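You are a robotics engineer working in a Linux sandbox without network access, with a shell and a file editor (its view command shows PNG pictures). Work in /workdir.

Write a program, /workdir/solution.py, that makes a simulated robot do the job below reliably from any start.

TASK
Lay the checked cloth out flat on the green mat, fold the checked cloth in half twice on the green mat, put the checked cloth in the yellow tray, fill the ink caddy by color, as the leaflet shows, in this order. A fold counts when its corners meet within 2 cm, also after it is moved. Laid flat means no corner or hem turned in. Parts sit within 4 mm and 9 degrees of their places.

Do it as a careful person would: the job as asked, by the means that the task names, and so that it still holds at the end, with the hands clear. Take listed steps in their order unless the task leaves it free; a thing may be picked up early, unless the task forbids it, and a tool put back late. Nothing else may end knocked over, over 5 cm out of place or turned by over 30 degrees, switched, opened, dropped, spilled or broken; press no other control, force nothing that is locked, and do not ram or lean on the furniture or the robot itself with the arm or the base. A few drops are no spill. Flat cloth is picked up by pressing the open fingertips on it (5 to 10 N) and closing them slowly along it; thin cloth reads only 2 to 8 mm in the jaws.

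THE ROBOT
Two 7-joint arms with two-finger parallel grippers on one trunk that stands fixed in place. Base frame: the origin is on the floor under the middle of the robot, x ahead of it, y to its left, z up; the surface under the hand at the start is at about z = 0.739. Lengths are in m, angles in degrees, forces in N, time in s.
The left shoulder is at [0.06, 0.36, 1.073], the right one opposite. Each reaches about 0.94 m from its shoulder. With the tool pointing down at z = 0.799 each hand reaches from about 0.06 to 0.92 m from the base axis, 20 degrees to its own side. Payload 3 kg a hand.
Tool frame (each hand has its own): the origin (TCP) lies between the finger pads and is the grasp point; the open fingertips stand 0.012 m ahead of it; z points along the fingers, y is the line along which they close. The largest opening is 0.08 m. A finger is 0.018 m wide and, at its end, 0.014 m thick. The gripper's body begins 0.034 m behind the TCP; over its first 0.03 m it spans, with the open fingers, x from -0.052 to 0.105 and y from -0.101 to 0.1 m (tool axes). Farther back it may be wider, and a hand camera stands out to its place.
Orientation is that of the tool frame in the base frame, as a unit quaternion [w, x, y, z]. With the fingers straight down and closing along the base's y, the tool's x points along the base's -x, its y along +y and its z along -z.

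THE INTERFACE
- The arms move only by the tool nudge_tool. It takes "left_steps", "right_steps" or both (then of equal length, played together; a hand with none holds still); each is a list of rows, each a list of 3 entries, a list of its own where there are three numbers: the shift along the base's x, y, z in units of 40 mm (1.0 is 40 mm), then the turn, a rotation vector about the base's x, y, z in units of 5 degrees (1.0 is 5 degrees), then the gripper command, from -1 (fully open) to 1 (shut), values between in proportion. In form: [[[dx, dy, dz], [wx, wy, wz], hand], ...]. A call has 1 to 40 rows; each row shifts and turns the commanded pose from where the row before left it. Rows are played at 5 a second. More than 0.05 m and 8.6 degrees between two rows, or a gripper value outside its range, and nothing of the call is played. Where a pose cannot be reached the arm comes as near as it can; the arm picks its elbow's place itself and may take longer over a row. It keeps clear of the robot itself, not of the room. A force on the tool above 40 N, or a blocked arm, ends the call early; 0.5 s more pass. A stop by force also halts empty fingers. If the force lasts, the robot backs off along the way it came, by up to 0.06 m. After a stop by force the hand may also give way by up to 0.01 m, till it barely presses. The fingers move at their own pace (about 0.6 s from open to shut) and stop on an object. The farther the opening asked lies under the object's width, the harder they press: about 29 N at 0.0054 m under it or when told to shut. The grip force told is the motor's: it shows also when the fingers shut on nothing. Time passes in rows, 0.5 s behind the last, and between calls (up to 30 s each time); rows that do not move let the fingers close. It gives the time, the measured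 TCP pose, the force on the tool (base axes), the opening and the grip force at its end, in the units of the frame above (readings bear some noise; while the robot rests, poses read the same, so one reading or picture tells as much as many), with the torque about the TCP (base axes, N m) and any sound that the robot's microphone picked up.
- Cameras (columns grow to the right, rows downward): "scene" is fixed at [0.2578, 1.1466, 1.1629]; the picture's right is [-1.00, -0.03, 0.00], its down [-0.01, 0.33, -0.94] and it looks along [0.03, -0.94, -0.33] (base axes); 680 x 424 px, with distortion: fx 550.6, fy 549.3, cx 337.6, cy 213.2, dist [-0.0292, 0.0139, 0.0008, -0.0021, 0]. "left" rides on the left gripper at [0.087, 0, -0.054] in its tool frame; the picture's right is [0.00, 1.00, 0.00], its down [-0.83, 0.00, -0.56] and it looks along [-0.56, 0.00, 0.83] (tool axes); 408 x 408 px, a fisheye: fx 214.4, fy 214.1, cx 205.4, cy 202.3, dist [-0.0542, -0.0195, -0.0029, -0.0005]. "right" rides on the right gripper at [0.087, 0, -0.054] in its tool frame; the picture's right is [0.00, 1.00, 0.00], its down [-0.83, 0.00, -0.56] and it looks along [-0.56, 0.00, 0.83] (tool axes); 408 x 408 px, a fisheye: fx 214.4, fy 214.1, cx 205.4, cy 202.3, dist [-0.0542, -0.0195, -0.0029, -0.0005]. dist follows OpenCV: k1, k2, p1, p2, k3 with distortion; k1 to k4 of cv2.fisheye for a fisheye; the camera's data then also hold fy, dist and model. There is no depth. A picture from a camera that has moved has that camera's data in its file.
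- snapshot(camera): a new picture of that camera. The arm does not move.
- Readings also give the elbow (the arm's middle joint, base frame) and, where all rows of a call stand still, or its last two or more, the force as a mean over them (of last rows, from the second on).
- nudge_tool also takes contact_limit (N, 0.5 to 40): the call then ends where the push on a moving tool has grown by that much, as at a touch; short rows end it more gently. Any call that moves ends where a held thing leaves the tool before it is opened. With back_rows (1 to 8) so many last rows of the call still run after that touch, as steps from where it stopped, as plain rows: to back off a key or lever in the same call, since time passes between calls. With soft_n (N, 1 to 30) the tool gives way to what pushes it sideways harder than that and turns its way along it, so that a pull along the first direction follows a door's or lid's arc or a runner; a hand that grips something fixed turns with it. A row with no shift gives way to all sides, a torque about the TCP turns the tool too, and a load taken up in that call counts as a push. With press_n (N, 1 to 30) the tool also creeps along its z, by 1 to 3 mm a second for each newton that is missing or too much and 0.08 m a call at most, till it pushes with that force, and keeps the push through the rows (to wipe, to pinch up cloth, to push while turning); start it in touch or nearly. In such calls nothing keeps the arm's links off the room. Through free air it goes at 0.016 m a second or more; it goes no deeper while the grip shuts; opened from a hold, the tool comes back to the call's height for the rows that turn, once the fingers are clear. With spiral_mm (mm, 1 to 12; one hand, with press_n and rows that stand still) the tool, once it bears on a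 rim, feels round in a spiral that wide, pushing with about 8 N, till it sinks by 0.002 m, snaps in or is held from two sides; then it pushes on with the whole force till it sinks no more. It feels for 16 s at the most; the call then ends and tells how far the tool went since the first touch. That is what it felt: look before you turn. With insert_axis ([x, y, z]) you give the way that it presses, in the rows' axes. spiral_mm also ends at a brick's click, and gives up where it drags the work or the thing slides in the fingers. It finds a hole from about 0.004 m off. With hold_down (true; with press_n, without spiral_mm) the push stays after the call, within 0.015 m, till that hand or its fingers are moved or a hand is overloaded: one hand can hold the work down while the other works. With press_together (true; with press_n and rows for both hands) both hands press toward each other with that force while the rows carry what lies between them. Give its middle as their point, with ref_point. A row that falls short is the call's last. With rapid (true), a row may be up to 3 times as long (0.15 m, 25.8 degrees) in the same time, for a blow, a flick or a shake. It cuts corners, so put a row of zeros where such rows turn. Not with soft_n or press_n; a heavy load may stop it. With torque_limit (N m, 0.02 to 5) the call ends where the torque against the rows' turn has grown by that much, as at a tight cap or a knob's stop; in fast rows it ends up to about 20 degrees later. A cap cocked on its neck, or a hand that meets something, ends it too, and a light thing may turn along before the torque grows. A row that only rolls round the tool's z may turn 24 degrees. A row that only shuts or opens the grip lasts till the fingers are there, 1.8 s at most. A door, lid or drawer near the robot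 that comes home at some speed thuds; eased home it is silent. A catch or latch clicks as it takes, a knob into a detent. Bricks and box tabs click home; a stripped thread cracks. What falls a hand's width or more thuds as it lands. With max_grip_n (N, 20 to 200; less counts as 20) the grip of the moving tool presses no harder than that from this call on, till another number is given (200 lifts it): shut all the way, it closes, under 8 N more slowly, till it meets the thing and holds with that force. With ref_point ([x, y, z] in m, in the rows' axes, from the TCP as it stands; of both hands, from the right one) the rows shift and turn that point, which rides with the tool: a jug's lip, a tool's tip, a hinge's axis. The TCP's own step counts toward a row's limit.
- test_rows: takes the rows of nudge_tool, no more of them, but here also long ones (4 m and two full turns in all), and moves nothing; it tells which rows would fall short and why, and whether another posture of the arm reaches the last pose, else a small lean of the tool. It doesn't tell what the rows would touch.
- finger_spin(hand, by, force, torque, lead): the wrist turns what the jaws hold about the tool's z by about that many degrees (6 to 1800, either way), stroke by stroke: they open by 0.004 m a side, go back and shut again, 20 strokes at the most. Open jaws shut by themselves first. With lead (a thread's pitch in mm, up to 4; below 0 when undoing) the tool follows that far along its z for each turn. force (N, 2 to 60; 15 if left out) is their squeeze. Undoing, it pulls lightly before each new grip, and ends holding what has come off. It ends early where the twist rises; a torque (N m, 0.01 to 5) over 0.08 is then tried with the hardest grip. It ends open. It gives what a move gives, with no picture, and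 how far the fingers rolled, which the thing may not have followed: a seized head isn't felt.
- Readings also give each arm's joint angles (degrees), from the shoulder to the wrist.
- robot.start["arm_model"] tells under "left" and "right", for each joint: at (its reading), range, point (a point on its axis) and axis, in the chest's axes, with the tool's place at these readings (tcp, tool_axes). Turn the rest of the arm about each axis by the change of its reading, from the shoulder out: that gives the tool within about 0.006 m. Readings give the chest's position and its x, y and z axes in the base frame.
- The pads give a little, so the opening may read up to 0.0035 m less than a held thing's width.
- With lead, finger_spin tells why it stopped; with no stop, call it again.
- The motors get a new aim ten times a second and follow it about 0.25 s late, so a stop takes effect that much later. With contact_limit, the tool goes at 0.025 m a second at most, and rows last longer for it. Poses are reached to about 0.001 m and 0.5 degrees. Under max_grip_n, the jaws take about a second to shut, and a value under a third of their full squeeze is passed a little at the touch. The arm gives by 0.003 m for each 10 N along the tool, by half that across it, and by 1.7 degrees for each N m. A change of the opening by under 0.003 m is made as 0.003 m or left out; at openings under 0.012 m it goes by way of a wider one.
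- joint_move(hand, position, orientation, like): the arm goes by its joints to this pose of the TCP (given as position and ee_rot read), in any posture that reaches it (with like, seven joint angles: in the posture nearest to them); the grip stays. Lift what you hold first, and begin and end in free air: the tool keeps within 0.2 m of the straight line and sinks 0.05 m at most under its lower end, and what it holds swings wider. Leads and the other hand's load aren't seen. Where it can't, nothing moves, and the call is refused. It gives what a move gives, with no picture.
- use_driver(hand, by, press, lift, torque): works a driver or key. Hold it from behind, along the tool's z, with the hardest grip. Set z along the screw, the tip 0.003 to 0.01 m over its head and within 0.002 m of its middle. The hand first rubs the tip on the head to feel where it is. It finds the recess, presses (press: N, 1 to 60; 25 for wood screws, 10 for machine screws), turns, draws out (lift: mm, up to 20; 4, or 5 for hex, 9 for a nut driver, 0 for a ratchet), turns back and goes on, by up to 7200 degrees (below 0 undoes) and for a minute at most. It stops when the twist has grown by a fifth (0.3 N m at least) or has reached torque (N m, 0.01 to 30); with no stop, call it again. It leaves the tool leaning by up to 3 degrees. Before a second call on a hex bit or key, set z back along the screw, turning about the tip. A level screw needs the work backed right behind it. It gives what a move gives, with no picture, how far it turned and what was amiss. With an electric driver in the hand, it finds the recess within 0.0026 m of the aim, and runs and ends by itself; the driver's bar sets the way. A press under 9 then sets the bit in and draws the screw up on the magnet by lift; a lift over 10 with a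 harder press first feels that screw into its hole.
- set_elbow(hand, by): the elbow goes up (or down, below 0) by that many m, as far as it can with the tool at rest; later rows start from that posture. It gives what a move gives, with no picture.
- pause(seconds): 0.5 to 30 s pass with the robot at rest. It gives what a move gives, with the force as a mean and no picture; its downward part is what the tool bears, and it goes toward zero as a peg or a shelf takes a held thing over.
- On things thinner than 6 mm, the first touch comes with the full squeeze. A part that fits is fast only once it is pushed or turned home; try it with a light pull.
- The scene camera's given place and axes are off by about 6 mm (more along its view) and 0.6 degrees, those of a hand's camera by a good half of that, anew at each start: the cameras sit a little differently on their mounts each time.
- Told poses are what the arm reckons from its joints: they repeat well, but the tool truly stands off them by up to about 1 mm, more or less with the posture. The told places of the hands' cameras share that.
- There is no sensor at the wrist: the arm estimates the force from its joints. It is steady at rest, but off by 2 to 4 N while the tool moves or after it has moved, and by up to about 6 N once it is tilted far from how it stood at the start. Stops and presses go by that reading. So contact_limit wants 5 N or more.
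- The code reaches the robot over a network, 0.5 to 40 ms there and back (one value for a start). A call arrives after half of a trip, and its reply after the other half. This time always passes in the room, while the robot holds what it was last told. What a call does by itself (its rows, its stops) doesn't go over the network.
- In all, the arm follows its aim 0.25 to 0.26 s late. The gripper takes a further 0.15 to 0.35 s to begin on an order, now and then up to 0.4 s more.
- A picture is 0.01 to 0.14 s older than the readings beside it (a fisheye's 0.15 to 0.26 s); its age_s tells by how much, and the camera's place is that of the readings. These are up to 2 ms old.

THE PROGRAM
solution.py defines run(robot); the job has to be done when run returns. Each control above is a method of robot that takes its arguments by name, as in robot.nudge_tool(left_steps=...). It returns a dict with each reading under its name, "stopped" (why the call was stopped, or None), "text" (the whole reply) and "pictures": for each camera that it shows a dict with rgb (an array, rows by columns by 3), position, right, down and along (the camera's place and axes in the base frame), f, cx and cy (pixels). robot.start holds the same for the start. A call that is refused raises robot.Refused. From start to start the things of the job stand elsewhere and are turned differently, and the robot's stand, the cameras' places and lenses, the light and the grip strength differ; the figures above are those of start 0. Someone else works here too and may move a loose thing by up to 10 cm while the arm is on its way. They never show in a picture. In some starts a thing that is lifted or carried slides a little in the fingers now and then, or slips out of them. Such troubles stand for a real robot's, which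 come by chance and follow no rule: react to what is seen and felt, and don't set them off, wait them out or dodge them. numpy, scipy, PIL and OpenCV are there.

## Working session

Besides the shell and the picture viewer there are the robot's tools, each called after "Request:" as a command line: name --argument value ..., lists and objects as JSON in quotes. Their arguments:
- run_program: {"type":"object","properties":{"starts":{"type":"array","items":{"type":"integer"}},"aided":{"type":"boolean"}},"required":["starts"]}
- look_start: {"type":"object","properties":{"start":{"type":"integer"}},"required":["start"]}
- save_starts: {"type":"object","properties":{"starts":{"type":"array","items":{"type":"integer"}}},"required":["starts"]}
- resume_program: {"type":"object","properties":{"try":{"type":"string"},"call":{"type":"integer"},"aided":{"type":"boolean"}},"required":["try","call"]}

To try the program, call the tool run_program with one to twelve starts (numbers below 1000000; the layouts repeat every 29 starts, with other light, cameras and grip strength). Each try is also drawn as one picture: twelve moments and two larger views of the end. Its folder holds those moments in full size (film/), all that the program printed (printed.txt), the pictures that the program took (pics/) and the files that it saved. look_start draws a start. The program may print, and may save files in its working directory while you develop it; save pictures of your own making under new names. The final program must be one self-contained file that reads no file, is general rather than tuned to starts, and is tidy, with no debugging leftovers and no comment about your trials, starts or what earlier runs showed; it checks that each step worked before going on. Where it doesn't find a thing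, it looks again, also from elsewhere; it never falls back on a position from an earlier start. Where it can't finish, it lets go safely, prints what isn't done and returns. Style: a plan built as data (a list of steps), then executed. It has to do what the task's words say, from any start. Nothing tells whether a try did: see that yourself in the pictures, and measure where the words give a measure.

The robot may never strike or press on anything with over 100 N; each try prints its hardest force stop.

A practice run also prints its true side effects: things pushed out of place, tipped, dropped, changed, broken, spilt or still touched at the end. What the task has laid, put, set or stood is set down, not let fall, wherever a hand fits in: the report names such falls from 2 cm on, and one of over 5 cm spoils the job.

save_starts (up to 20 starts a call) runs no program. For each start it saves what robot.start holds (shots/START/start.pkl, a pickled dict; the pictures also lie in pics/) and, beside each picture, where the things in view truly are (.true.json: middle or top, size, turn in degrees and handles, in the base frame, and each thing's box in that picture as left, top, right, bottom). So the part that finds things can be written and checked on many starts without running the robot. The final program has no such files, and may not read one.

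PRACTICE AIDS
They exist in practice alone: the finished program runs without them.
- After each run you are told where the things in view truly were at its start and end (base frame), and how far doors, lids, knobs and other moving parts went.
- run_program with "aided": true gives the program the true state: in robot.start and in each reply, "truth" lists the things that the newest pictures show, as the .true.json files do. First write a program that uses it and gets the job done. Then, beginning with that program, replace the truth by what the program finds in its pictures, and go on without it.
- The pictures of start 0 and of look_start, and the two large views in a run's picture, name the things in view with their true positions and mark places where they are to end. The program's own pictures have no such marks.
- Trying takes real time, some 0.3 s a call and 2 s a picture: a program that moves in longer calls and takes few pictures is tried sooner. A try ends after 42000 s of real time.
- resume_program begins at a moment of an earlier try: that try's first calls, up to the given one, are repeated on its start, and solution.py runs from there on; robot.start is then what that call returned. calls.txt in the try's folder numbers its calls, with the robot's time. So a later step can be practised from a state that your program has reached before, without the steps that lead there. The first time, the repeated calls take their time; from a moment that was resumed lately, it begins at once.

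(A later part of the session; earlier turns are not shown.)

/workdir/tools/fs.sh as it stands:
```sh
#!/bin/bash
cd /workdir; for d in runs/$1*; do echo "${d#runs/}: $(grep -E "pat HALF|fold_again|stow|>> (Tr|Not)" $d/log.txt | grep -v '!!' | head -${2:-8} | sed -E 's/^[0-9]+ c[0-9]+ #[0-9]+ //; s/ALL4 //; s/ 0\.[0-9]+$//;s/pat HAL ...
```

Request:
run_program --starts '[306,307,308,309,311,312,313,315,316,318]' --aided true

```text
start 306: the program ran to its end; ended at 542 s after 348 calls; force stops 0; side effects: none; picture: runs/152_start306/film.png
truly, at the start (base frame, m): checked cloth middle [0.544, 0.34, 0.742], its own corners [[0.427, 0.5, 0.698], [0.422, 0.198, 0.694], [0.685, 0.188, 0.748], [0.691, 0.487, 0.746]], 91% lying open; green mat top [0.641, 0.021, 0.747], turned -91.0 degrees; yellow tray top [0.793, 0.36, 0.749], turned -100.0 degrees; pink ink cube middle [0.46, -0.316, 0.755], turned -26.0 degrees; pink dauber middle [0.536, -0.379, 0.771], turned -89.0 degrees; pink ink refill middle [0.459, -0.262, 0.775], turned 24.0 degrees; yellow ink cube middle [0.475, -0.379, 0.755], turned -24.0 degrees; yellow dauber middle [0.6, -0.202, 0.771], turned -131.0 degrees; yellow ink refill middle [0.609, -0.274, 0.775], turned 45.0 degrees; blue ink cube middle [0.521, -0.225, 0.755], turned 1.0 degrees; blue dauber middle [0.549, -0.312, 0.771], turned -103.0 degrees; blue ink refill middle [0.595, -0.372, 0.775], turned 163.0 degrees; yellow tray middle [0.793, 0.36, 0.759], turned -100.0 degrees; oak ink caddy middle [0.734, -0.305, 0.756], turned -91.0 degrees
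truly, at the end (base frame, m): checked cloth middle [0.792, 0.363, 0.758], its own corners [[0.707, 0.306, 0.75], [0.713, 0.313, 0.756], [0.714, 0.308, 0.754], [0.718, 0.309, 0.752]], 23% lying open; green mat top [0.641, 0.021, 0.747], turned -91.0 degrees; yellow tray top [0.793, 0.36, 0.749], turned -100.0 degrees; pink ink cube middle [0.682, -0.25, 0.768], turned -1.0 degrees; pink dauber middle [0.738, -0.251, 0.784], turned -90.0 degrees; pink ink refill middle [0.788, -0.253, 0.788], turned 84.0 degrees; yellow ink cube middle [0.682, -0.304, 0.768], turned -1.0 degrees; yellow dauber middle [0.737, -0.304, 0.784], turned -176.0 degrees; yellow ink refill middle [0.786, -0.306, 0.788], turned 44.0 degrees; blue ink cube middle [0.681, -0.358, 0.768], turned -1.0 degrees; blue dauber middle [0.737, -0.359, 0.784], turned -103.0 degrees; blue ink refill middle [0.787, -0.36, 0.788], turned 116.0 degrees; folded blue baby t-shirt middle [0.645, 0.616, 0.774]; folded blue baby t-shirt middle [0.639, 0.61, 0.754]; oak ink caddy middle [0.733, -0.305, 0.756], turned -91.0 degrees

start 307: the program ran to its end; ended at 533 s after 344 calls; force stops 0; side effects: none; picture: runs/152_start307/film.png
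truly, at the start (base frame, m): checked cloth middle [0.431, 0.513, 0.731], its own corners [[0.336, 0.67, 0.669], [0.327, 0.375, 0.664], [0.568, 0.362, 0.741], [0.575, 0.66, 0.738]], 85% lying open; green mat top [0.549, 0.167, 0.739], turned -89.0 degrees; yellow tray top [0.678, 0.545, 0.741], turned -98.0 degrees; pink ink cube middle [0.389, -0.11, 0.748], turned -92.0 degrees; pink dauber middle [0.464, -0.246, 0.763], turned -101.0 degrees; pink ink refill middle [0.484, -0.053, 0.767], turned 138.0 degrees; yellow ink cube middle [0.397, -0.203, 0.748], turned -113.0 degrees; yellow dauber middle [0.534, -0.082, 0.763], turned 20.0 degrees; yellow ink refill middle [0.521, -0.184, 0.767], turned -3.0 degrees; blue ink cube middle [0.463, -0.174, 0.748], turned 164.0 degrees; blue dauber middle [0.446, -0.112, 0.763], turned 83.0 degrees; blue ink refill middle [0.518, -0.238, 0.767], turned 103.0 degrees; oak ink caddy middle [0.65, -0.157, 0.748], turned -89.0 degrees; ink caddy leaflet middle [0.881, -0.029, 0.87], turned -95.0 degrees
truly, at the end (base frame, m): checked cloth middle [0.681, 0.55, 0.748], its own corners [[0.598, 0.488, 0.742], [0.602, 0.49, 0.75], [0.607, 0.486, 0.749], [0.612, 0.487, 0.744]], 27% lying open; green mat top [0.549, 0.167, 0.739], turned -89.0 degrees; yellow tray top [0.678, 0.545, 0.741], turned -98.0 degrees; pink ink cube middle [0.597, -0.107, 0.761], turned -89.0 degrees; pink dauber middle [0.652, -0.105, 0.776], turned -100.0 degrees; pink ink refill middle [0.702, -0.103, 0.78], turned 139.0 degrees; yellow ink cube middle [0.598, -0.16, 0.761], turned -89.0 degrees; yellow dauber middle [0.654, -0.158, 0.776], turned 66.0 degrees; yellow ink refill middle [0.704, -0.157, 0.78], turned -2.0 degrees; blue ink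 cube middle [0.6, -0.215, 0.761], turned -178.0 degrees; blue dauber middle [0.654, -0.214, 0.776], turned 82.0 degrees; blue ink refill middle [0.704, -0.213, 0.78], turned -11.0 degrees; folded blue baby t-shirt middle [0.538, 0.761, 0.766]; folded blue baby t-shirt middle [0.533, 0.755, 0.747]; oak ink caddy middle [0.649, -0.159, 0.748], turned -89.0 degrees; yellow tray middle [0.678, 0.545, 0.751], turned -98.0 degrees

start 308: the program ran to its end; ended at 696 s after 423 calls; force stops 0; side effects: none; picture: runs/152_start308/film.png
truly, at the start (base frame, m): checked cloth middle [0.402, 0.341, 0.739], its own corners [[0.304, 0.513, 0.691], [0.287, 0.213, 0.673], [0.525, 0.173, 0.747], [0.561, 0.474, 0.745]], 86% lying open; green mat top [0.49, -0.018, 0.746], turned -94.0 degrees; yellow tray top [0.739, 0.285, 0.748], turned -105.0 degrees; pink ink cube middle [0.317, -0.32, 0.755], turned -167.0 degrees; pink dauber middle [0.365, -0.232, 0.77], turned 2.0 degrees; pink ink refill middle [0.343, -0.429, 0.774], turned 74.0 degrees; yellow ink cube middle [0.448, -0.288, 0.755], turned -172.0 degrees; yellow dauber middle [0.381, -0.31, 0.77], turned -135.0 degrees; yellow ink refill middle [0.448, -0.377, 0.774], turned -102.0 degrees; blue ink cube middle [0.3, -0.253, 0.755], turned -158.0 degrees; blue dauber middle [0.395, -0.398, 0.77], turned 164.0 degrees; blue ink refill middle [0.512, -0.458, 0.774], turned 164.0 degrees; oak ink caddy middle [0.565, -0.349, 0.755], turned -94.0 degrees; ink caddy leaflet middle [0.804, -0.226, 0.877], turned -87.0 degrees; yellow tray middle [0.739, 0.285, 0.758], turned -105.0 degrees; folded blue baby t-shirt middle [0.525, 0.575, 0.773]
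truly, at the end (base frame, m): checked cloth middle [0.745, 0.289, 0.758], its own corners [[0.659, 0.237, 0.749], [0.66, 0.243, 0.755], [0.663, 0.238, 0.754], [0.67, 0.238, 0.751]], 25% lying open; green mat top [0.49, -0.018, 0.746], turned -94.0 degrees; yellow tray top [0.739, 0.285, 0.748], turned -105.0 degrees; pink ink cube middle [0.521, -0.294, 0.768], turned -5.0 degrees; pink dauber middle [0.577, -0.297, 0.783], turned 2.0 degrees; pink ink refill middle [0.627, -0.3, 0.787], turned -50.0 degrees; yellow ink cube middle [0.519, -0.348, 0.768], turned 176.0 degrees; yellow dauber middle [0.574, -0.351, 0.783], turned 0.0 degrees; yellow ink refill middle [0.624, -0.353, 0.787], turned -131.0 degrees; blue ink cube middle [0.516, -0.402, 0.768], turned -4.0 degrees; blue dauber middle [0.57, -0.404, 0.783], turned 167.0 degrees; blue ink refill middle [0.621, -0.408, 0.787], turned 76.0 degrees; folded blue baby t-shirt middle [0.525, 0.575, 0.773]; oak ink caddy middle [0.569, -0.351, 0.755], turned -94.0 degrees; folded blue baby t-shirt middle [0.519, 0.57, 0.754]

start 309: the program ran to its end; ended at 589 s after 356 calls; force stops 0; side effects: none; picture: runs/152_start309/film.png
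truly, at the start (base frame, m): checked cloth middle [0.389, 0.403, 0.744], its own corners [[0.286, 0.56, 0.686], [0.273, 0.258, 0.694], [0.532, 0.252, 0.752], [0.532, 0.555, 0.749]], 89% lying open; green mat top [0.485, 0.057, 0.75], turned -92.0 degrees; yellow tray top [0.645, 0.421, 0.752], turned -88.0 degrees; pink ink cube middle [0.439, -0.372, 0.759], turned -151.0 degrees; pink dauber middle [0.381, -0.353, 0.774], turned 102.0 degrees; pink ink refill middle [0.371, -0.181, 0.778], turned -151.0 degrees; yellow ink cube middle [0.309, -0.357, 0.759], turned 65.0 degrees; yellow dauber middle [0.334, -0.242, 0.774], turned -70.0 degrees; yellow ink refill middle [0.452, -0.316, 0.778], turned -88.0 degrees; blue ink cube middle [0.436, -0.196, 0.759], turned -20.0 degrees; blue dauber middle [0.405, -0.257, 0.774], turned 17.0 degrees; blue ink refill middle [0.323, -0.295, 0.778], turned -94.0 degrees; oak ink caddy middle [0.571, -0.271, 0.759], turned -92.0 degrees; yellow tray middle [0.645, 0.421, 0.762], turned -88.0 degrees; ink caddy leaflet middle [0.82, -0.124, 0.881], turned -91.0 degrees
truly, at the end (base frame, m): checked cloth middle [0.649, 0.428, 0.759], its own corners [[0.579, 0.359, 0.753], [0.577, 0.356, 0.76], [0.581, 0.351, 0.759], [0.589, 0.361, 0.755]], 27% lying open; green mat top [0.485, 0.057, 0.75], turned -92.0 degrees; yellow tray top [0.645, 0.421, 0.752], turned -88.0 degrees; pink ink cube middle [0.521, -0.217, 0.772], turned 178.0 degrees; pink dauber middle [0.576, -0.22, 0.787], turned -17.0 degrees; pink ink refill middle [0.625, -0.221, 0.791], turned -152.0 degrees; yellow ink cube middle [0.52, -0.272, 0.772], turned -91.0 degrees; yellow dauber middle [0.574, -0.272, 0.787], turned 124.0 degrees; yellow ink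 refill middle [0.624, -0.274, 0.791], turned 3.0 degrees; blue ink cube middle [0.518, -0.324, 0.772], turned -2.0 degrees; blue dauber middle [0.573, -0.327, 0.787], turned 18.0 degrees; blue ink refill middle [0.621, -0.329, 0.791], turned -124.0 degrees; folded blue baby t-shirt middle [0.502, 0.651, 0.777]; folded blue baby t-shirt middle [0.496, 0.645, 0.758]; oak ink caddy middle [0.57, -0.273, 0.759], turned -92.0 degrees; yellow tray middle [0.645, 0.421, 0.762], turned -88.0 degrees

start 311: the program ran to its end; ended at 733 s after 482 calls; force stops 0; side effects: none; picture: runs/152_start311/film.png
truly, at the start (base frame, m): checked cloth middle [0.543, 0.29, 0.733], its own corners [[0.421, 0.447, 0.688], [0.453, 0.148, 0.663], [0.688, 0.141, 0.741], [0.682, 0.444, 0.739]], 86% lying open; green mat top [0.689, -0.038, 0.74], turned -84.0 degrees; yellow tray top [0.803, 0.347, 0.742], turned -79.0 degrees; pink ink cube middle [0.617, -0.372, 0.749], turned 69.0 degrees; pink dauber middle [0.617, -0.454, 0.764], turned -104.0 degrees; pink ink refill middle [0.689, -0.276, 0.768], turned 115.0 degrees; yellow ink cube middle [0.558, -0.44, 0.749], turned 121.0 degrees; yellow dauber middle [0.616, -0.315, 0.764], turned -88.0 degrees; yellow ink refill middle [0.688, -0.375, 0.768], turned -133.0 degrees; blue ink cube middle [0.547, -0.345, 0.749], turned 36.0 degrees; blue dauber middle [0.618, -0.265, 0.764], turned 33.0 degrees; blue ink refill middle [0.699, -0.437, 0.768], turned -38.0 degrees; oak ink caddy middle [0.817, -0.351, 0.749], turned -84.0 degrees
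truly, at the end (base frame, m): checked cloth middle [0.806, 0.353, 0.748], its own corners [[0.748, 0.273, 0.743], [0.745, 0.273, 0.751], [0.748, 0.27, 0.748], [0.757, 0.276, 0.745]], 28% lying open; green mat top [0.689, -0.038, 0.74], turned -84.0 degrees; yellow tray top [0.803, 0.347, 0.742], turned -79.0 degrees; pink ink cube middle [0.762, -0.304, 0.762], turned 96.0 degrees; pink dauber middle [0.818, -0.299, 0.777], turned -103.0 degrees; pink ink refill middle [0.867, -0.293, 0.781], turned -174.0 degrees; yellow ink cube middle [0.768, -0.357, 0.762], turned 95.0 degrees; yellow dauber middle [0.823, -0.352, 0.777], turned -134.0 degrees; yellow ink refill middle [0.871, -0.348, 0.781], turned -57.0 degrees; blue ink cube middle [0.774, -0.411, 0.762], turned 5.0 degrees; blue dauber middle [0.828, -0.407, 0.777], turned -2.0 degrees; blue ink refill middle [0.877, -0.401, 0.781], turned -143.0 degrees; folded blue baby t-shirt middle [0.625, 0.554, 0.767]; folded blue baby t-shirt middle [0.62, 0.547, 0.748]
Trouble: the yellow refill is not in the fingers as it should be
Trouble: the pink cube is no longer where it was

start 312: the program ran to its end; ended at 672 s after 405 calls; force stops 0; side effects: none; picture: runs/152_start312/film.png
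truly, at the start (base frame, m): checked cloth middle [0.555, 0.382, 0.74], its own corners [[0.46, 0.546, 0.683], [0.44, 0.245, 0.683], [0.686, 0.223, 0.746], [0.701, 0.505, 0.785]], 84% lying open; green mat top [0.638, -0.007, 0.747], turned -94.0 degrees; yellow tray top [0.858, 0.319, 0.749], turned -96.0 degrees; pink ink cube middle [0.549, -0.447, 0.755], turned -91.0 degrees; pink dauber middle [0.523, -0.394, 0.771], turned -88.0 degrees; pink ink refill middle [0.522, -0.336, 0.775], turned 89.0 degrees; yellow ink cube middle [0.47, -0.362, 0.755], turned -87.0 degrees; yellow dauber middle [0.472, -0.306, 0.771], turned 57.0 degrees; yellow ink refill middle [0.589, -0.343, 0.775], turned 35.0 degrees; blue ink cube middle [0.468, -0.233, 0.755], turned 143.0 degrees; blue dauber middle [0.531, -0.281, 0.771], turned 110.0 degrees; blue ink refill middle [0.58, -0.226, 0.775], turned -64.0 degrees; oak ink caddy middle [0.711, -0.338, 0.756], turned -94.0 degrees; yellow tray middle [0.858, 0.319, 0.759], turned -96.0 degrees
truly, at the end (base frame, m): checked cloth middle [0.853, 0.325, 0.758], its own corners [[0.789, 0.26, 0.751], [0.779, 0.271, 0.756], [0.78, 0.263, 0.758], [0.789, 0.266, 0.755]], 22% lying open; green mat top [0.638, -0.007, 0.747], turned -94.0 degrees; yellow tray top [0.858, 0.319, 0.749], turned -96.0 degrees; pink ink cube middle [0.664, -0.281, 0.768], turned -94.0 degrees; pink dauber middle [0.719, -0.283, 0.784], turned -85.0 degrees; pink ink refill middle [0.769, -0.289, 0.788], turned 133.0 degrees; yellow ink cube middle [0.66, -0.334, 0.768], turned -94.0 degrees; yellow dauber middle [0.715, -0.338, 0.784], turned 12.0 degrees; yellow ink refill middle [0.763, -0.341, 0.788], turned 35.0 degrees; blue ink cube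 middle [0.656, -0.387, 0.768], turned 176.0 degrees; blue dauber middle [0.711, -0.392, 0.784], turned 111.0 degrees; blue ink refill middle [0.761, -0.395, 0.788], turned -64.0 degrees; folded blue baby t-shirt middle [0.677, 0.586, 0.773]; folded blue baby t-shirt middle [0.671, 0.58, 0.754]; oak ink caddy middle [0.711, -0.338, 0.756], turned -94.0 degrees

start 313: the program ran to its end; ended at 583 s after 371 calls; force stops 0; side effects: none; picture: runs/152_start313/film.png
truly, at the start (base frame, m): checked cloth middle [0.569, 0.365, 0.735], its own corners [[0.473, 0.538, 0.688], [0.459, 0.238, 0.665], [0.692, 0.203, 0.744], [0.729, 0.493, 0.74]], 84% lying open; green mat top [0.659, 0.003, 0.741], turned -94.0 degrees; yellow tray top [0.811, 0.342, 0.743], turned -112.0 degrees; pink ink cube middle [0.482, -0.318, 0.75], turned -151.0 degrees; pink dauber middle [0.555, -0.312, 0.765], turned -165.0 degrees; pink ink refill middle [0.604, -0.219, 0.769], turned -169.0 degrees; yellow ink cube middle [0.606, -0.39, 0.75], turned 59.0 degrees; yellow dauber middle [0.571, -0.264, 0.765], turned -89.0 degrees; yellow ink refill middle [0.615, -0.311, 0.769], turned -88.0 degrees; blue ink cube middle [0.485, -0.254, 0.75], turned -158.0 degrees; blue dauber middle [0.452, -0.39, 0.765], turned 48.0 degrees; blue ink refill middle [0.532, -0.364, 0.769], turned 153.0 degrees; oak ink caddy middle [0.735, -0.327, 0.75], turned -94.0 degrees; yellow tray middle [0.811, 0.342, 0.753], turned -112.0 degrees; ink caddy leaflet middle [0.99, -0.126, 0.872], turned -104.0 degrees
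truly, at the end (base frame, m): checked cloth middle [0.81, 0.346, 0.751], its own corners [[0.719, 0.307, 0.744], [0.719, 0.311, 0.75], [0.72, 0.303, 0.749], [0.726, 0.309, 0.746]], 25% lying open; green mat top [0.659, 0.003, 0.741], turned -94.0 degrees; yellow tray top [0.811, 0.342, 0.743], turned -112.0 degrees; pink ink cube middle [0.689, -0.269, 0.763], turned -94.0 degrees; pink dauber middle [0.743, -0.273, 0.778], turned 165.0 degrees; pink ink refill middle [0.791, -0.277, 0.782], turned -94.0 degrees; yellow ink cube middle [0.684, -0.324, 0.763], turned 86.0 degrees; yellow dauber middle [0.739, -0.327, 0.778], turned -134.0 degrees; yellow ink refill middle [0.788, -0.33, 0.782], turned -87.0 degrees; blue ink cube middle [0.68, -0.378, 0.763], turned 176.0 degrees; blue dauber middle [0.735, -0.38, 0.778], turned 48.0 degrees; blue ink refill middle [0.785, -0.385, 0.782], turned 138.0 degrees; folded blue baby t-shirt middle [0.692, 0.597, 0.768]; folded blue baby t-shirt middle [0.686, 0.591, 0.749]; oak ink caddy middle [0.735, -0.327, 0.75], turned -94.0 degrees

start 315: the program ran to its end; ended at 679 s after 464 calls; force stops 0; side effects: none; picture: runs/152_start315/film.png
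truly, at the start (base frame, m): checked cloth middle [0.455, 0.471, 0.741], its own corners [[0.358, 0.631, 0.682], [0.341, 0.33, 0.685], [0.593, 0.323, 0.746], [0.601, 0.614, 0.754]], 81% lying open; green mat top [0.543, 0.116, 0.745], turned -93.0 degrees; yellow tray top [0.679, 0.477, 0.747], turned -96.0 degrees; pink ink cube middle [0.466, -0.245, 0.754], turned 39.0 degrees; pink dauber middle [0.475, -0.303, 0.769], turned 162.0 degrees; pink ink refill middle [0.508, -0.152, 0.773], turned -44.0 degrees; yellow ink cube middle [0.407, -0.191, 0.754], turned -12.0 degrees; yellow dauber middle [0.457, -0.103, 0.769], turned -129.0 degrees; yellow ink refill middle [0.461, -0.165, 0.773], turned -160.0 degrees; blue ink cube middle [0.38, -0.128, 0.754], turned 27.0 degrees; blue dauber middle [0.381, -0.25, 0.769], turned 158.0 degrees; blue ink refill middle [0.578, -0.114, 0.767], turned -75.0 degrees; oak ink caddy middle [0.621, -0.214, 0.754], turned -93.0 degrees; ink caddy leaflet middle [0.833, -0.09, 0.876], turned -97.0 degrees; yellow tray middle [0.679, 0.477, 0.757], turned -96.0 degrees
truly, at the end (base frame, m): checked cloth middle [0.679, 0.478, 0.755], its own corners [[0.601, 0.42, 0.748], [0.596, 0.423, 0.755], [0.6, 0.414, 0.754], [0.611, 0.423, 0.75]], 27% lying open; green mat top [0.543, 0.116, 0.745], turned -93.0 degrees; yellow tray top [0.679, 0.477, 0.747], turned -96.0 degrees; pink ink cube middle [0.572, -0.156, 0.767], turned -3.0 degrees; pink dauber middle [0.628, -0.161, 0.782], turned 163.0 degrees; pink ink refill middle [0.677, -0.164, 0.786], turned -59.0 degrees; yellow ink cube middle [0.569, -0.211, 0.767], turned -4.0 degrees; yellow dauber middle [0.625, -0.214, 0.782], turned -173.0 degrees; yellow ink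 refill middle [0.673, -0.217, 0.786], turned 149.0 degrees; blue ink cube middle [0.565, -0.264, 0.767], turned -4.0 degrees; blue dauber middle [0.622, -0.268, 0.782], turned 158.0 degrees; blue ink refill middle [0.67, -0.271, 0.786], turned -62.0 degrees; folded blue baby t-shirt middle [0.575, 0.71, 0.772]; folded blue baby t-shirt middle [0.569, 0.704, 0.753]; oak ink caddy middle [0.62, -0.214, 0.754], turned -93.0 degrees; yellow tray middle [0.679, 0.477, 0.757], turned -96.0 degrees
Trouble: the fingers met something beside the blue refill
Trouble: the yellow refill is not in the fingers as it should be

start 316: the program ran to its end; ended at 583 s after 377 calls; force stops 0; side effects: none; picture: runs/152_start316/film.png
truly, at the start (base frame, m): checked cloth middle [0.394, 0.458, 0.737], its own corners [[0.274, 0.605, 0.68], [0.306, 0.305, 0.676], [0.548, 0.322, 0.747], [0.519, 0.623, 0.745]], 85% lying open; green mat top [0.545, 0.117, 0.746], turned -84.0 degrees; yellow tray top [0.726, 0.465, 0.748], turned -116.0 degrees; pink ink cube middle [0.457, -0.342, 0.754], turned -34.0 degrees; pink dauber middle [0.512, -0.288, 0.77], turned -55.0 degrees; pink ink refill middle [0.548, -0.208, 0.774], turned -167.0 degrees; yellow ink cube middle [0.426, -0.269, 0.754], turned -28.0 degrees; yellow dauber middle [0.499, -0.143, 0.77], turned -63.0 degrees; yellow ink refill middle [0.551, -0.151, 0.774], turned 86.0 degrees; blue ink cube middle [0.422, -0.158, 0.754], turned 155.0 degrees; blue dauber middle [0.508, -0.227, 0.77], turned -87.0 degrees; blue ink refill middle [0.566, -0.264, 0.774], turned 89.0 degrees; oak ink caddy middle [0.677, -0.196, 0.755], turned -84.0 degrees; ink caddy leaflet middle [0.917, 0.018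, 0.876], turned -92.0 degrees; yellow tray middle [0.726, 0.465, 0.758], turned -116.0 degrees
truly, at the end (base frame, m): checked cloth middle [0.724, 0.469, 0.757], its own corners [[0.632, 0.437, 0.749], [0.638, 0.438, 0.754], [0.636, 0.434, 0.752], [0.642, 0.435, 0.75]], 22% lying open; green mat top [0.545, 0.117, 0.746], turned -84.0 degrees; yellow tray top [0.726, 0.465, 0.748], turned -116.0 degrees; pink ink cube middle [0.619, -0.147, 0.767], turned 6.0 degrees; pink dauber middle [0.674, -0.142, 0.783], turned -145.0 degrees; pink ink refill middle [0.724, -0.137, 0.787], turned -167.0 degrees; yellow ink cube middle [0.625, -0.201, 0.767], turned 5.0 degrees; yellow dauber middle [0.68, -0.196, 0.783], turned -63.0 degrees; yellow ink refill middle [0.729, -0.192, 0.787], turned 87.0 degrees; blue ink cube middle [0.631, -0.256, 0.767], turned -173.0 degrees; blue dauber middle [0.686, -0.249, 0.783], turned -41.0 degrees; blue ink refill middle [0.734, -0.244, 0.787], turned 134.0 degrees; folded blue baby t-shirt middle [0.477, 0.707, 0.772]; folded blue baby t-shirt middle [0.472, 0.7, 0.753]; oak ink caddy middle [0.676, -0.196, 0.755], turned -84.0 degrees; yellow tray middle [0.726, 0.465, 0.758], turned -116.0 degrees
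Trouble: the yellow cube is not in the fingers as it should be

start 318: the program ran to its end; ended at 572 s after 353 calls; force stops 0; side effects: none; picture: runs/152_start318/film.png
truly, at the start (base frame, m): checked cloth middle [0.561, 0.33, 0.733], its own corners [[0.45, 0.495, 0.686], [0.463, 0.194, 0.663], [0.694, 0.171, 0.742], [0.709, 0.473, 0.74]], 86% lying open; green mat top [0.681, -0.002, 0.741], turned -89.0 degrees; yellow tray top [0.885, 0.338, 0.743], turned -117.0 degrees; pink ink cube middle [0.545, -0.325, 0.75], turned 58.0 degrees; pink dauber middle [0.663, -0.229, 0.765], turned 109.0 degrees; pink ink refill middle [0.644, -0.383, 0.769], turned -14.0 degrees; yellow ink cube middle [0.53, -0.384, 0.75], turned -159.0 degrees; yellow dauber middle [0.637, -0.281, 0.765], turned -81.0 degrees; yellow ink refill middle [0.645, -0.325, 0.769], turned -84.0 degrees; blue ink cube middle [0.546, -0.264, 0.75], turned -85.0 degrees; blue dauber middle [0.602, -0.33, 0.765], turned -84.0 degrees; blue ink refill middle [0.671, -0.447, 0.769], turned 120.0 degrees; oak ink caddy middle [0.785, -0.325, 0.75], turned -89.0 degrees
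truly, at the end (base frame, m): checked cloth middle [0.887, 0.34, 0.753], its own corners [[0.792, 0.306, 0.744], [0.797, 0.318, 0.751], [0.794, 0.314, 0.748], [0.802, 0.304, 0.747]], 22% lying open; green mat top [0.681, -0.002, 0.741], turned -89.0 degrees; yellow tray top [0.885, 0.338, 0.743], turned -117.0 degrees; pink ink cube middle [0.734, -0.269, 0.763], turned 1.0 degrees; pink dauber middle [0.788, -0.269, 0.778], turned 93.0 degrees; pink ink refill middle [0.837, -0.268, 0.782], turned -79.0 degrees; yellow ink cube middle [0.735, -0.324, 0.763], turned -179.0 degrees; yellow dauber middle [0.789, -0.322, 0.778], turned -37.0 degrees; yellow ink refill middle [0.839, -0.322, 0.782], turned -55.0 degrees; blue ink cube middle [0.734, -0.378, 0.763], turned -88.0 degrees; blue dauber middle [0.79, -0.378, 0.778], turned -84.0 degrees; blue ink refill middle [0.839, -0.376, 0.782], turned 14.0 degrees; folded blue baby t-shirt middle [0.664, 0.592, 0.768]; folded blue baby t-shirt middle [0.659, 0.586, 0.749]
```

```bash
cd /workdir && tools/fs.sh 152 3 && cat exp/dev.py
```

```text
152_start306: H (7,5,-2 -4,-3,-1) top 11|Q 10 (4,1,-3 1,4,-5 6,-3,-7) top 24|T 12 (2,-5,-2 6,-3,-4 -5,-8,-6) top 28
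152_start307: H (11,2,-2 1,-1,-2) top 14|Q 13 (4,5,-1 -3,6,-5 0,-6,-7) top 28|T 14 (6,-3,-1 10,-2,-6 -4,-3,-8) top 28
152_start308: H (11,3,-2 1,1,-2) top 11|Q 11 (4,4,-1 0,8,-5 4,-2,-7) top 25|T 12 (4,-4,-1 11,-2,-4 1,-6,-6) top 27
152_start309: H (12,2,-2 3,1,-2) top 12|Q 14 (4,4,-1 -8,9,-5 -6,-3,-7) top 30|T 14 (4,-5,-1 12,5,-5 2,3,-7) top 27
152_start311: H (7,2,-2 -1,-2,-1) top 15|Q 13 (4,2,0 -5,9,-5 -2,1,-7) top 30|T 14 (2,-4,-3 12,1,-6 3,-1,-8) top 29
152_start312: H (9,7,-2 -2,0,-1) top 10|Q 10 (5,-1,0 -1,6,-5 4,-2,-7) top 22|T 16 (2,-8,2 10,-4,-1 11,-10,-5) top 30
152_start313: H (8,5,-2 -3,-2,-1) top 12|Q 10 (6,1,-1 -3,4,-5 1,-4,-7) top 23|T 9 (4,-7,-1 7,1,-4 1,-4,-6) top 25
152_start315: H (9,5,-2 1,0,-2) top 14|Q 14 (6,5,0 -5,12,-5 1,2,-7) top 26|T 16 (5,-9,-1 15,2,-5 5,-2,-7) top 29
152_start316: H (9,5,-1 -4,-3,0) top 9|Q 11 (4,-2,-2 -1,0,-5 4,-8,-6) top 23|T 10 (0,-4,-2 5,-1,-4 -5,-4,-5) top 32
152_start318: H (11,2,-2 -4,-6,-1) top 10|Q 12 (4,-2,-1 7,7,-4 10,-4,-6) top 24|T 15 (-1,-5,-3 11,-10,-4 1,-13,-7) top 34
# ---- development hooks
import pickle, os, time, sys, traceback
_T0 = time.time(); _N = [0]; TRUTH = {}
np.set_printoptions(precision=4, suppress=True, linewidth=200)
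def log(*a):
    with open('log.txt', 'a') as f: print(*a, file=f)
_picture = Arms.picture
def _pic(self, hand):
    o = self.robot.snapshot(camera=hand)
    for t in o.get('truth') or []: TRUTH.setdefault(t['name'], {}).update(t)
    p = Picture(o["pictures"][hand], self.pose(hand), self.opening(hand), self.mount[hand])
    names = [f.name for f in traceback.extract_stack()[:-1] if f.filename == __file__ or 'solution' in f.filename]
    names = [n for n in names if n not in ('run', 'look_at', 'look_from', '<listcomp>', '<lambda>', '_w')]
    _N[0] += 1; p.number = _N[0]
    pickle.dump(dict(o, tool=(p.tool.p, p.tool.r.as_quat()), opening=p.opening, mount=self.mount[hand], clock=self.state['clock'], table=getattr(self, 'tab', None) and self.tab.mat and (self.tab.mat.centre, self.tab.mat.size, self.tab.mat.yaw, self.tab.mat_z)),
                open('snap%03d_%s_%s.pkl' % (_N[0], hand[0], '.'.join(names[-2:])), 'wb'))
    return p
Arms.picture = _pic
_play = Arms.play
def _pl(self, tracks, **k):
    s = _play(self, tracks, **k)
    extra = [l for l in self.state['text'].split('\n') if not l.startswith(('stops so far', 'left_', 'right_', 'chest', 'clock', 'left joints', 'right joints'))]
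    with open('moves.txt', 'a') as f:
        print('%.1f' % self.state['clock'], '%.0f' % (time.time() - _T0), '.'.join(x.name for x in traceback.extract_stack()[-5:-1]), k, *[(h, len(t), t[-1][0].p, self.pose(h).p, '%.1f' % self.pose(h).gap(t[-1][0])[1], self.opening(h), self.state[h + '_gripper_force'], self.state[h + '_contact_force'], self.state[h + '_joint angles']) for h, t in tracks.items()], extra, file=f)
    if extra and 'as much as was asked' not in extra[0] and not ('press_n' in k and 'left the tool' in extra[0]): log('   !! %.1f' % self.state['clock'], '.'.join(x.name for x in traceback.extract_stack()[-4:-1]), ' | '.join(extra)[:110])
    return s
Arms.play = _pl
_tinit = Table.__init__
def _ti(self, arms): _tinit(self, arms); arms.tab = self
Table.__init__ = _ti
_survey = Table.survey
def _sv(self):
    key = '/workdir/exp/cal_%s.pkl' % os.getcwd().split('start')[-1]
    if self.arms.robot.start.get('clock', 1) > 0:
        c, s, y, self.mat_z, self.arms.mount = pickle.load(open(key, 'rb')); self.mat = Rect(c, s, y); self.edge = -0.2045
        self.arms.asked_opening = {h: self.arms.opening(h) if self.arms.state[h + '_gripper_force'] < 2 else 0 for h in HANDS}
        return
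    _survey(self)
    pickle.dump((self.mat.centre, self.mat.size, self.mat.yaw, self.mat_z, self.arms.mount), open(key, 'wb'))
    log('survey', self.mat, '%.4f' % self.mat_z, self.arms.mount, TRUTH.get('green mat'))
Table.survey = _sv
def true_cloth():
    return np.array(TRUTH['checked cloth']['own_corners']) if 'checked cloth' in TRUTH else None
def mm(v): return str((np.asarray(v) * 1000).round().astype(int).tolist()).replace(' ', '')
def variant():
    k = int(open('/workdir/exp/k').read()); open('/workdir/exp/k', 'w').write(str(k + 1)); return k
def scene(a, tag='', focus=None, zoom=70, quietly=False):
    o = a.robot.snapshot(camera='scene')
    for t in o.get('truth') or []: TRUTH.setdefault(t['name'], {}).update(t)
    _N[0] += 1
    c = TRUTH.get('checked cloth')
    if focus is None and c: focus = np.array(c['centre']) + [0, 0, 0.02]
    pickle.dump(dict(o, focus=focus, zoom=zoom), open('snap%03d_s_%s.pkl' % (_N[0], tag), 'wb'))
    if c and tag and not quietly: log('  #%d %s' % (_N[0], tag), (true_cloth() * 1000).round().astype(int).tolist(), 'top', c['top_z'], 'open', c['lies_open'])
    return true_cloth()
def quiet(f):
    def _w(robot):
        try: f(robot)
        except Exception as e:
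            open('crash.txt', 'w').write(traceback.format_exc()); print('CRASH', repr(e), [(x.name, x.lineno) for x in traceback.extract_tb(e.__traceback__)[-4:]])
    return _w
def fold_report():
    c = true_cloth() * 1000
    m, t = TRUTH['green mat'], TRUTH.get('yellow tray')
    ref = t if t and np.linalg.norm(c.mean(0)[:2] / 1000 - (t.get('centre') or t['top'])[:2]) < 0.14 else m
    c = np.c_[Rect(np.zeros(2), 0, wrap(ref['yaw'], 90)).local(c), c[:, 2]]
    D = np.linalg.norm(c[:, None] - c, axis=-1); P = np.linalg.norm((c[:, None] - c)[..., :2], axis=-1)
    if D.max() < 90: return 'ALL4 %.0f ' % D.max() + mm((c[[2, 3, 0]] - c[1]) / 1000) + ' x%.0f' % c[0, 0]
    for pairs in (((0, 1), (3, 2)), ((0, 3), (1, 2))):
        if max(D[p] for p in pairs) < 90: return 'HALF ' + mm([(c[i] - c[j]) / 1000 for i, j in pairs])
    return 'sides ' + str([int(D[i, i - 1]) for i in range(4)])
def watch(cls, name, pic=True):
    f = getattr(cls, name)
    def _w(self, *a, **k):
        try: return f(self, *a, **k)
        finally:
            ar = self.arms
            aided = 'truth' in ar.robot.start
            if aided: scene(ar, name, quietly=True)
            log('%.0f' % ar.state['clock'], 'c%d' % _CALLS[0], '#%d' % _N[0], name, *[round(ar.opening(h) * 1000, 1) for h in HANDS if 0 < ar.opening(h) < 0.012], *([fold_report(), 'top %.0f' % (1000 * (TRUTH['checked cloth']['top_z'] - ar.tab.mat_z)), TRUTH['checked cloth']['lies_open']] if aided else []))
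    setattr(cls, name, _w)
_CALLS = [0]
_ainit = Arms.__init__
class _Counted:
    def __init__(s, r): s._r = r
    def __getattr__(s, n):
        v = getattr(s._r, n)
        if n in ('start', 'Refused'): return v
        _CALLS[0] += 1; return v
def _ai(self, robot): _ainit(self, _Counted(robot))
Arms.__init__ = _ai
_sinit = Sight.__init__
def _si(self, table, pictures, *a, **k):
    _sinit(self, table, pictures, *a, **k); r = self.rect
    log('   sight', [p.number for p in pictures], 'at', mm(table.mat.local(r.centre)), 'size', mm(r.size), 'yaw %.1f' % (r.yaw - table.mat.yaw), 'area %.2f' % (self.area / CLOTH_SIDE ** 2), 'gaps', mm(self.corner_gaps()))
Sight.__init__ = _si
_follow = Sight.follow
def _fo(self, frame, outline):
    m = _follow(self, frame, outline); log('   follow', mm(frame.local(m.world([0.15, 0])) - [0.15, 0]), '%.1f' % (m.yaw - frame.yaw)); return m
Sight.follow = _fo
WATCH = ('pinch', 'unpleat', 'pat', 'slide', 'let_go')
for _n in WATCH: watch(Fingers, _n)
watch(Fingers, 'take_overhang')
START = int(os.getcwd().split('start')[-1])
def closeup(t, xy, yaw, hand=None, h=0.022):
    a = t.arms; r = facing(yaw, 22)
    pose = on_tips(np.asarray(xy)[:2] + 0.005 * heading(yaw), t.mat_z + h, r)
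    hand = hand or max(HANDS, key=lambda k: min(a.reserve(k, pose), 0.05) + 0.001 * SIDE[k])
    if a.reserve(hand, pose) < 0.01: return
    t.make_room(hand, xy); t.travel({hand: pose}, FULL_OPENING); a.picture(hand)
```

```bash
cd /workdir && grep -l -i shirt exp/*.py | xargs wc -c; ls runs | grep -E "start(6|27|35|56|238|209|230|259|267|288)$" | paste -sd' '; ls shots | paste -sd' '
```

```text
0
037_start27 038_start27 068_start6 069_start27 069_start6 070_start27 070_start6 071_start6 072_start27 073_start6 074_start6 110_start27 113_start27 113_start6 122_start230 123_start230 126_start238 126_start259
0 1 10 102 107 11 12 13 14 15 16 17 18 19 2 20 21 22 23 24 25 26 27 28 29 3 30 31 32 33 35 38 4 44 49 5 51 53 56 58 6 62 7 73 78 8 87 9 91
```

```bash
cd /workdir && for d in 068_start6 069_start27 069_start6 070_start27 070_start6 071_start6 072_start27 073_start6 074_start6 110_start27 113_start27 113_start6 122_start230 123_start230; do echo "== $d $(ls runs/$d | grep -v snap | paste -sd' ') n=$(ls runs/$d | grep -c snap)"; done; ls -la --time-style=+%H:%M exp | awk '{printf "%s(%s) ", $7, $6}'; echo; ls -ld --time-style=+%H:%M runs/0{68,69,70,71,72,73,74}* runs/1{10,13,22,23}_start{6,27,230} 2>/dev/null | awk '{printf "%s(%s) ", $7, $6}'
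```

```text
== 068_start6 calls.txt crash.txt film.png log.txt moves.txt printed.txt solution.py n=12
== 069_start27 calls.txt film.png log.txt moves.txt printed.txt solution.py n=20
== 069_start6 calls.txt film.png log.txt moves.txt printed.txt solution.py n=20
== 070_start27 calls.txt film.png log.txt moves.txt printed.txt solution.py n=17
== 070_start6 calls.txt film.png log.txt moves.txt printed.txt solution.py n=17
== 071_start6 calls.txt film.png moves.txt printed.txt solution.py n=2
== 072_start27 calls.txt film.png moves.txt printed.txt solution.py n=2
== 073_start6 calls.txt film.png log.txt moves.txt printed.txt solution.py n=1
== 074_start6 calls.txt film.png moves.txt printed.txt solution.py n=5
== 110_start27 calls.txt film.png log.txt moves.txt printed.txt solution.py n=1
== 113_start27 calls.txt film.png log.txt moves.txt printed.txt solution.py n=20
== 113_start6 calls.txt film.png log.txt moves.txt printed.txt solution.py n=22
== 122_start230 calls.txt film.png log.txt moves.txt printed.txt solution.py n=106
== 123_start230 calls.txt film.png log.txt moves.txt printed.txt solution.py n=210
() .(04:29) ..(04:02) 60_cloth_0104.txt(10:11) base0.py(03:08) cal_0.pkl(12:24) cal_1.pkl(12:24) cal_10.pkl(12:24) cal_11.pkl(13:37) cal_116.pkl(12:39) cal_117.pkl(12:39) cal_118.pkl(12:39) cal_119.pkl(12:39) cal_12.pkl(12:25) cal_121.pkl(12:39) cal_123.pkl(13:49) cal_124.pkl(12:39) cal_125.pkl(12:39) cal_126.pkl(12:39) cal_127.pkl(12:39) cal_128.pkl(12:39) cal_13.pkl(13:37) cal_130.pkl(12:39) cal_14.pkl(09:39) cal_15.pkl(03:17) cal_16.pkl(13:53) cal_17.pkl(13:53) cal_18.pkl(13:54) cal_19.pkl(13:37) cal_2.pkl(11:55) cal_20.pkl(03:17) cal_203.pkl(14:34) cal_204.pkl(14:34) cal_205.pkl(14:34) cal_206.pkl(14:34) cal_208.pkl(15:24) cal_21.pkl(13:53) cal_211.pkl(14:34) cal_212.pkl(14:34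) cal_213.pkl(14:33) cal_214.pkl(14:34) cal_215.pkl(14:34) cal_216.pkl(14:34) cal_217.pkl(14:33) cal_218.pkl(15:24) cal_219.pkl(15:24) cal_22.pkl(13:54) cal_220.pkl(15:24) cal_221.pkl(15:24) cal_222.pkl(15:24) cal_223.pkl(15:24) cal_224.pkl(15:41) cal_225.pkl(15:24) cal_226.pkl(15:24) cal_227.pkl(15:24) cal_228.pkl(15:24) cal_229.pkl(18:41) cal_23.pkl(13:37) cal_230.pkl(17:01) cal_231.pkl(18:41) cal_232.pkl(15:41) cal_233.pkl(17:01) cal_234.pkl(15:41) cal_235.pkl(17:57) cal_237.pkl(17:57) cal_238.pkl(19:19) cal_239.pkl(18:41) cal_24.pkl(13:54) cal_240.pkl(17:01) cal_241.pkl(17:57) cal_242.pkl(17:58) cal_243.pkl(18:41) cal_244.pkl(18:41) cal_245.pkl(18:41) cal_246.pkl(18:41) cal_248.pkl(18:41) cal_25.pkl(13:53) cal_250.pkl(19:19) cal_251.pkl(19:19) cal_253.pkl(19:19) cal_254.pkl(19:19) cal_255.pkl(19:19) cal_256.pkl(19:19) cal_257.pkl(19:19) cal_258.pkl(19:19) cal_259.pkl(19:19) cal_26.pkl(13:53) cal_260.pkl(21:21) cal_261.pkl(21:21) cal_262.pkl(21:21) cal_263.pkl(21:21) cal_264.pkl(21:21) cal_266.pkl(21:21) cal_268.pkl(21:21) cal_269.pkl(21:21) cal_27.pkl(13:37) cal_270.pkl(21:21) cal_271.pkl(21:00) cal_272.pkl(21:21) cal_273.pkl(21:21) cal_274.pkl(21:21) cal_28.pkl(13:53) cal_285.pkl(21:00) cal_29.pkl(08:00) cal_3.pkl(13:49) cal_30.pkl(04:33) cal_301.pkl(04:05) cal_302.pkl(04:05) cal_303.pkl(04:05) cal_304.pkl(04:05) cal_306.pkl(04:28) cal_307.pkl(04:28) cal_308.pkl(04:28) cal_309.pkl(04:29) cal_31.pkl(08:00) cal_311.pkl(04:29) cal_312.pkl(04:28) cal_313.pkl(04:29) cal_315.pkl(04:28) cal_316.pkl(04:28) cal_318.pkl(04:29) cal_32.pkl(04:33) cal_33.pkl(03:17) cal_4.pkl(03:17) cal_44.pkl(02:25) cal_49.pkl(01:54) cal_5.pkl(10:36) cal_51.pkl(13:50) cal_53.pkl(13:50) cal_6.pkl(13:37) cal_7.pkl(13:53) cal_8.pkl(12:24) cal_80.pkl(13:49) cal_9.pkl(10:36) dev.py(15:00) devc.py(21:06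) devh.py(11:22) devp.py(19:17) devs.py(13:05) dropcases.pkl(17:42) e1.py(02:30) e10.py(03:08) e11.py(03:13) e12.py(03:20) e13.py(03:17) e14.py(03:21) e15.py(03:26) e16.py(03:29) e17.py(03:31) e18.py(03:32) e19.py(03:36) e2.py(02:32) e20.py(03:44) e21.py(04:33) e22.py(04:41) e23.py(09:38) e24.py(05:05) e25.py(05:22) e26.py(04:10) e27.py(04:29) e3.py(02:36) e30.py(05:41) e31.py(08:00) e32.py(07:16) e33.py(08:00) e34.py(08:16) e35.py(08:23) e36.py(08:42) e4.py(02:49) e40.py(08:56) e41.py(09:31) e42.py(09:59) e43.py(10:05) e44.py(10:31) e45.py(10:36) e46.py(10:44) e47.py(12:33) e48.py(11:14) e49.py(11:18) e5.py(02:40) e50.py(11:27) e51.py(11:35) e52.py(02:24) e53.py(12:33) e54.py(12:38) e55.py(12:57) e56.py(13:02) e57.py(13:14) e58.py(13:32) e59.py(13:34) e6.py(02:51) e60.py(13:44) e61.py(02:24) e7.py(02:57) e70.py(14:25) e71.py(02:24) e72.py(15:23) e73.py(18:39) e74.py(20:06) e75.py(20:14) e76.py(21:06) e77.py(21:20) e78.py(23:22) e79.py(23:28) e8.py(03:00) e80.py(23:33) e81.py(23:33) e82.py(01:35) e9.py(03:02) k(20:21) layouts.pkl(03:31) lib1.py(03:28) p.py(18:40) smooth_method.txt(09:16) 
runs/068_start12(22:29) runs/068_start22(22:29) runs/068_start28(22:29) runs/068_start6(22:29) runs/068_start7(22:29) runs/068_start9(22:29) runs/069_start22(22:29) runs/069_start27(22:29) runs/069_start3(22:29) runs/069_start6(22:29) runs/070_start27(22:29) runs/070_start6(22:29) runs/071_start6(22:29) runs/072_start27(22:30) runs/073_start6(22:30) runs/074_start6(22:30) runs/110_start27(22:36) runs/113_start27(22:43) runs/113_start6(22:43) runs/122_start230(22:43) runs/123_start230(22:43) 
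```

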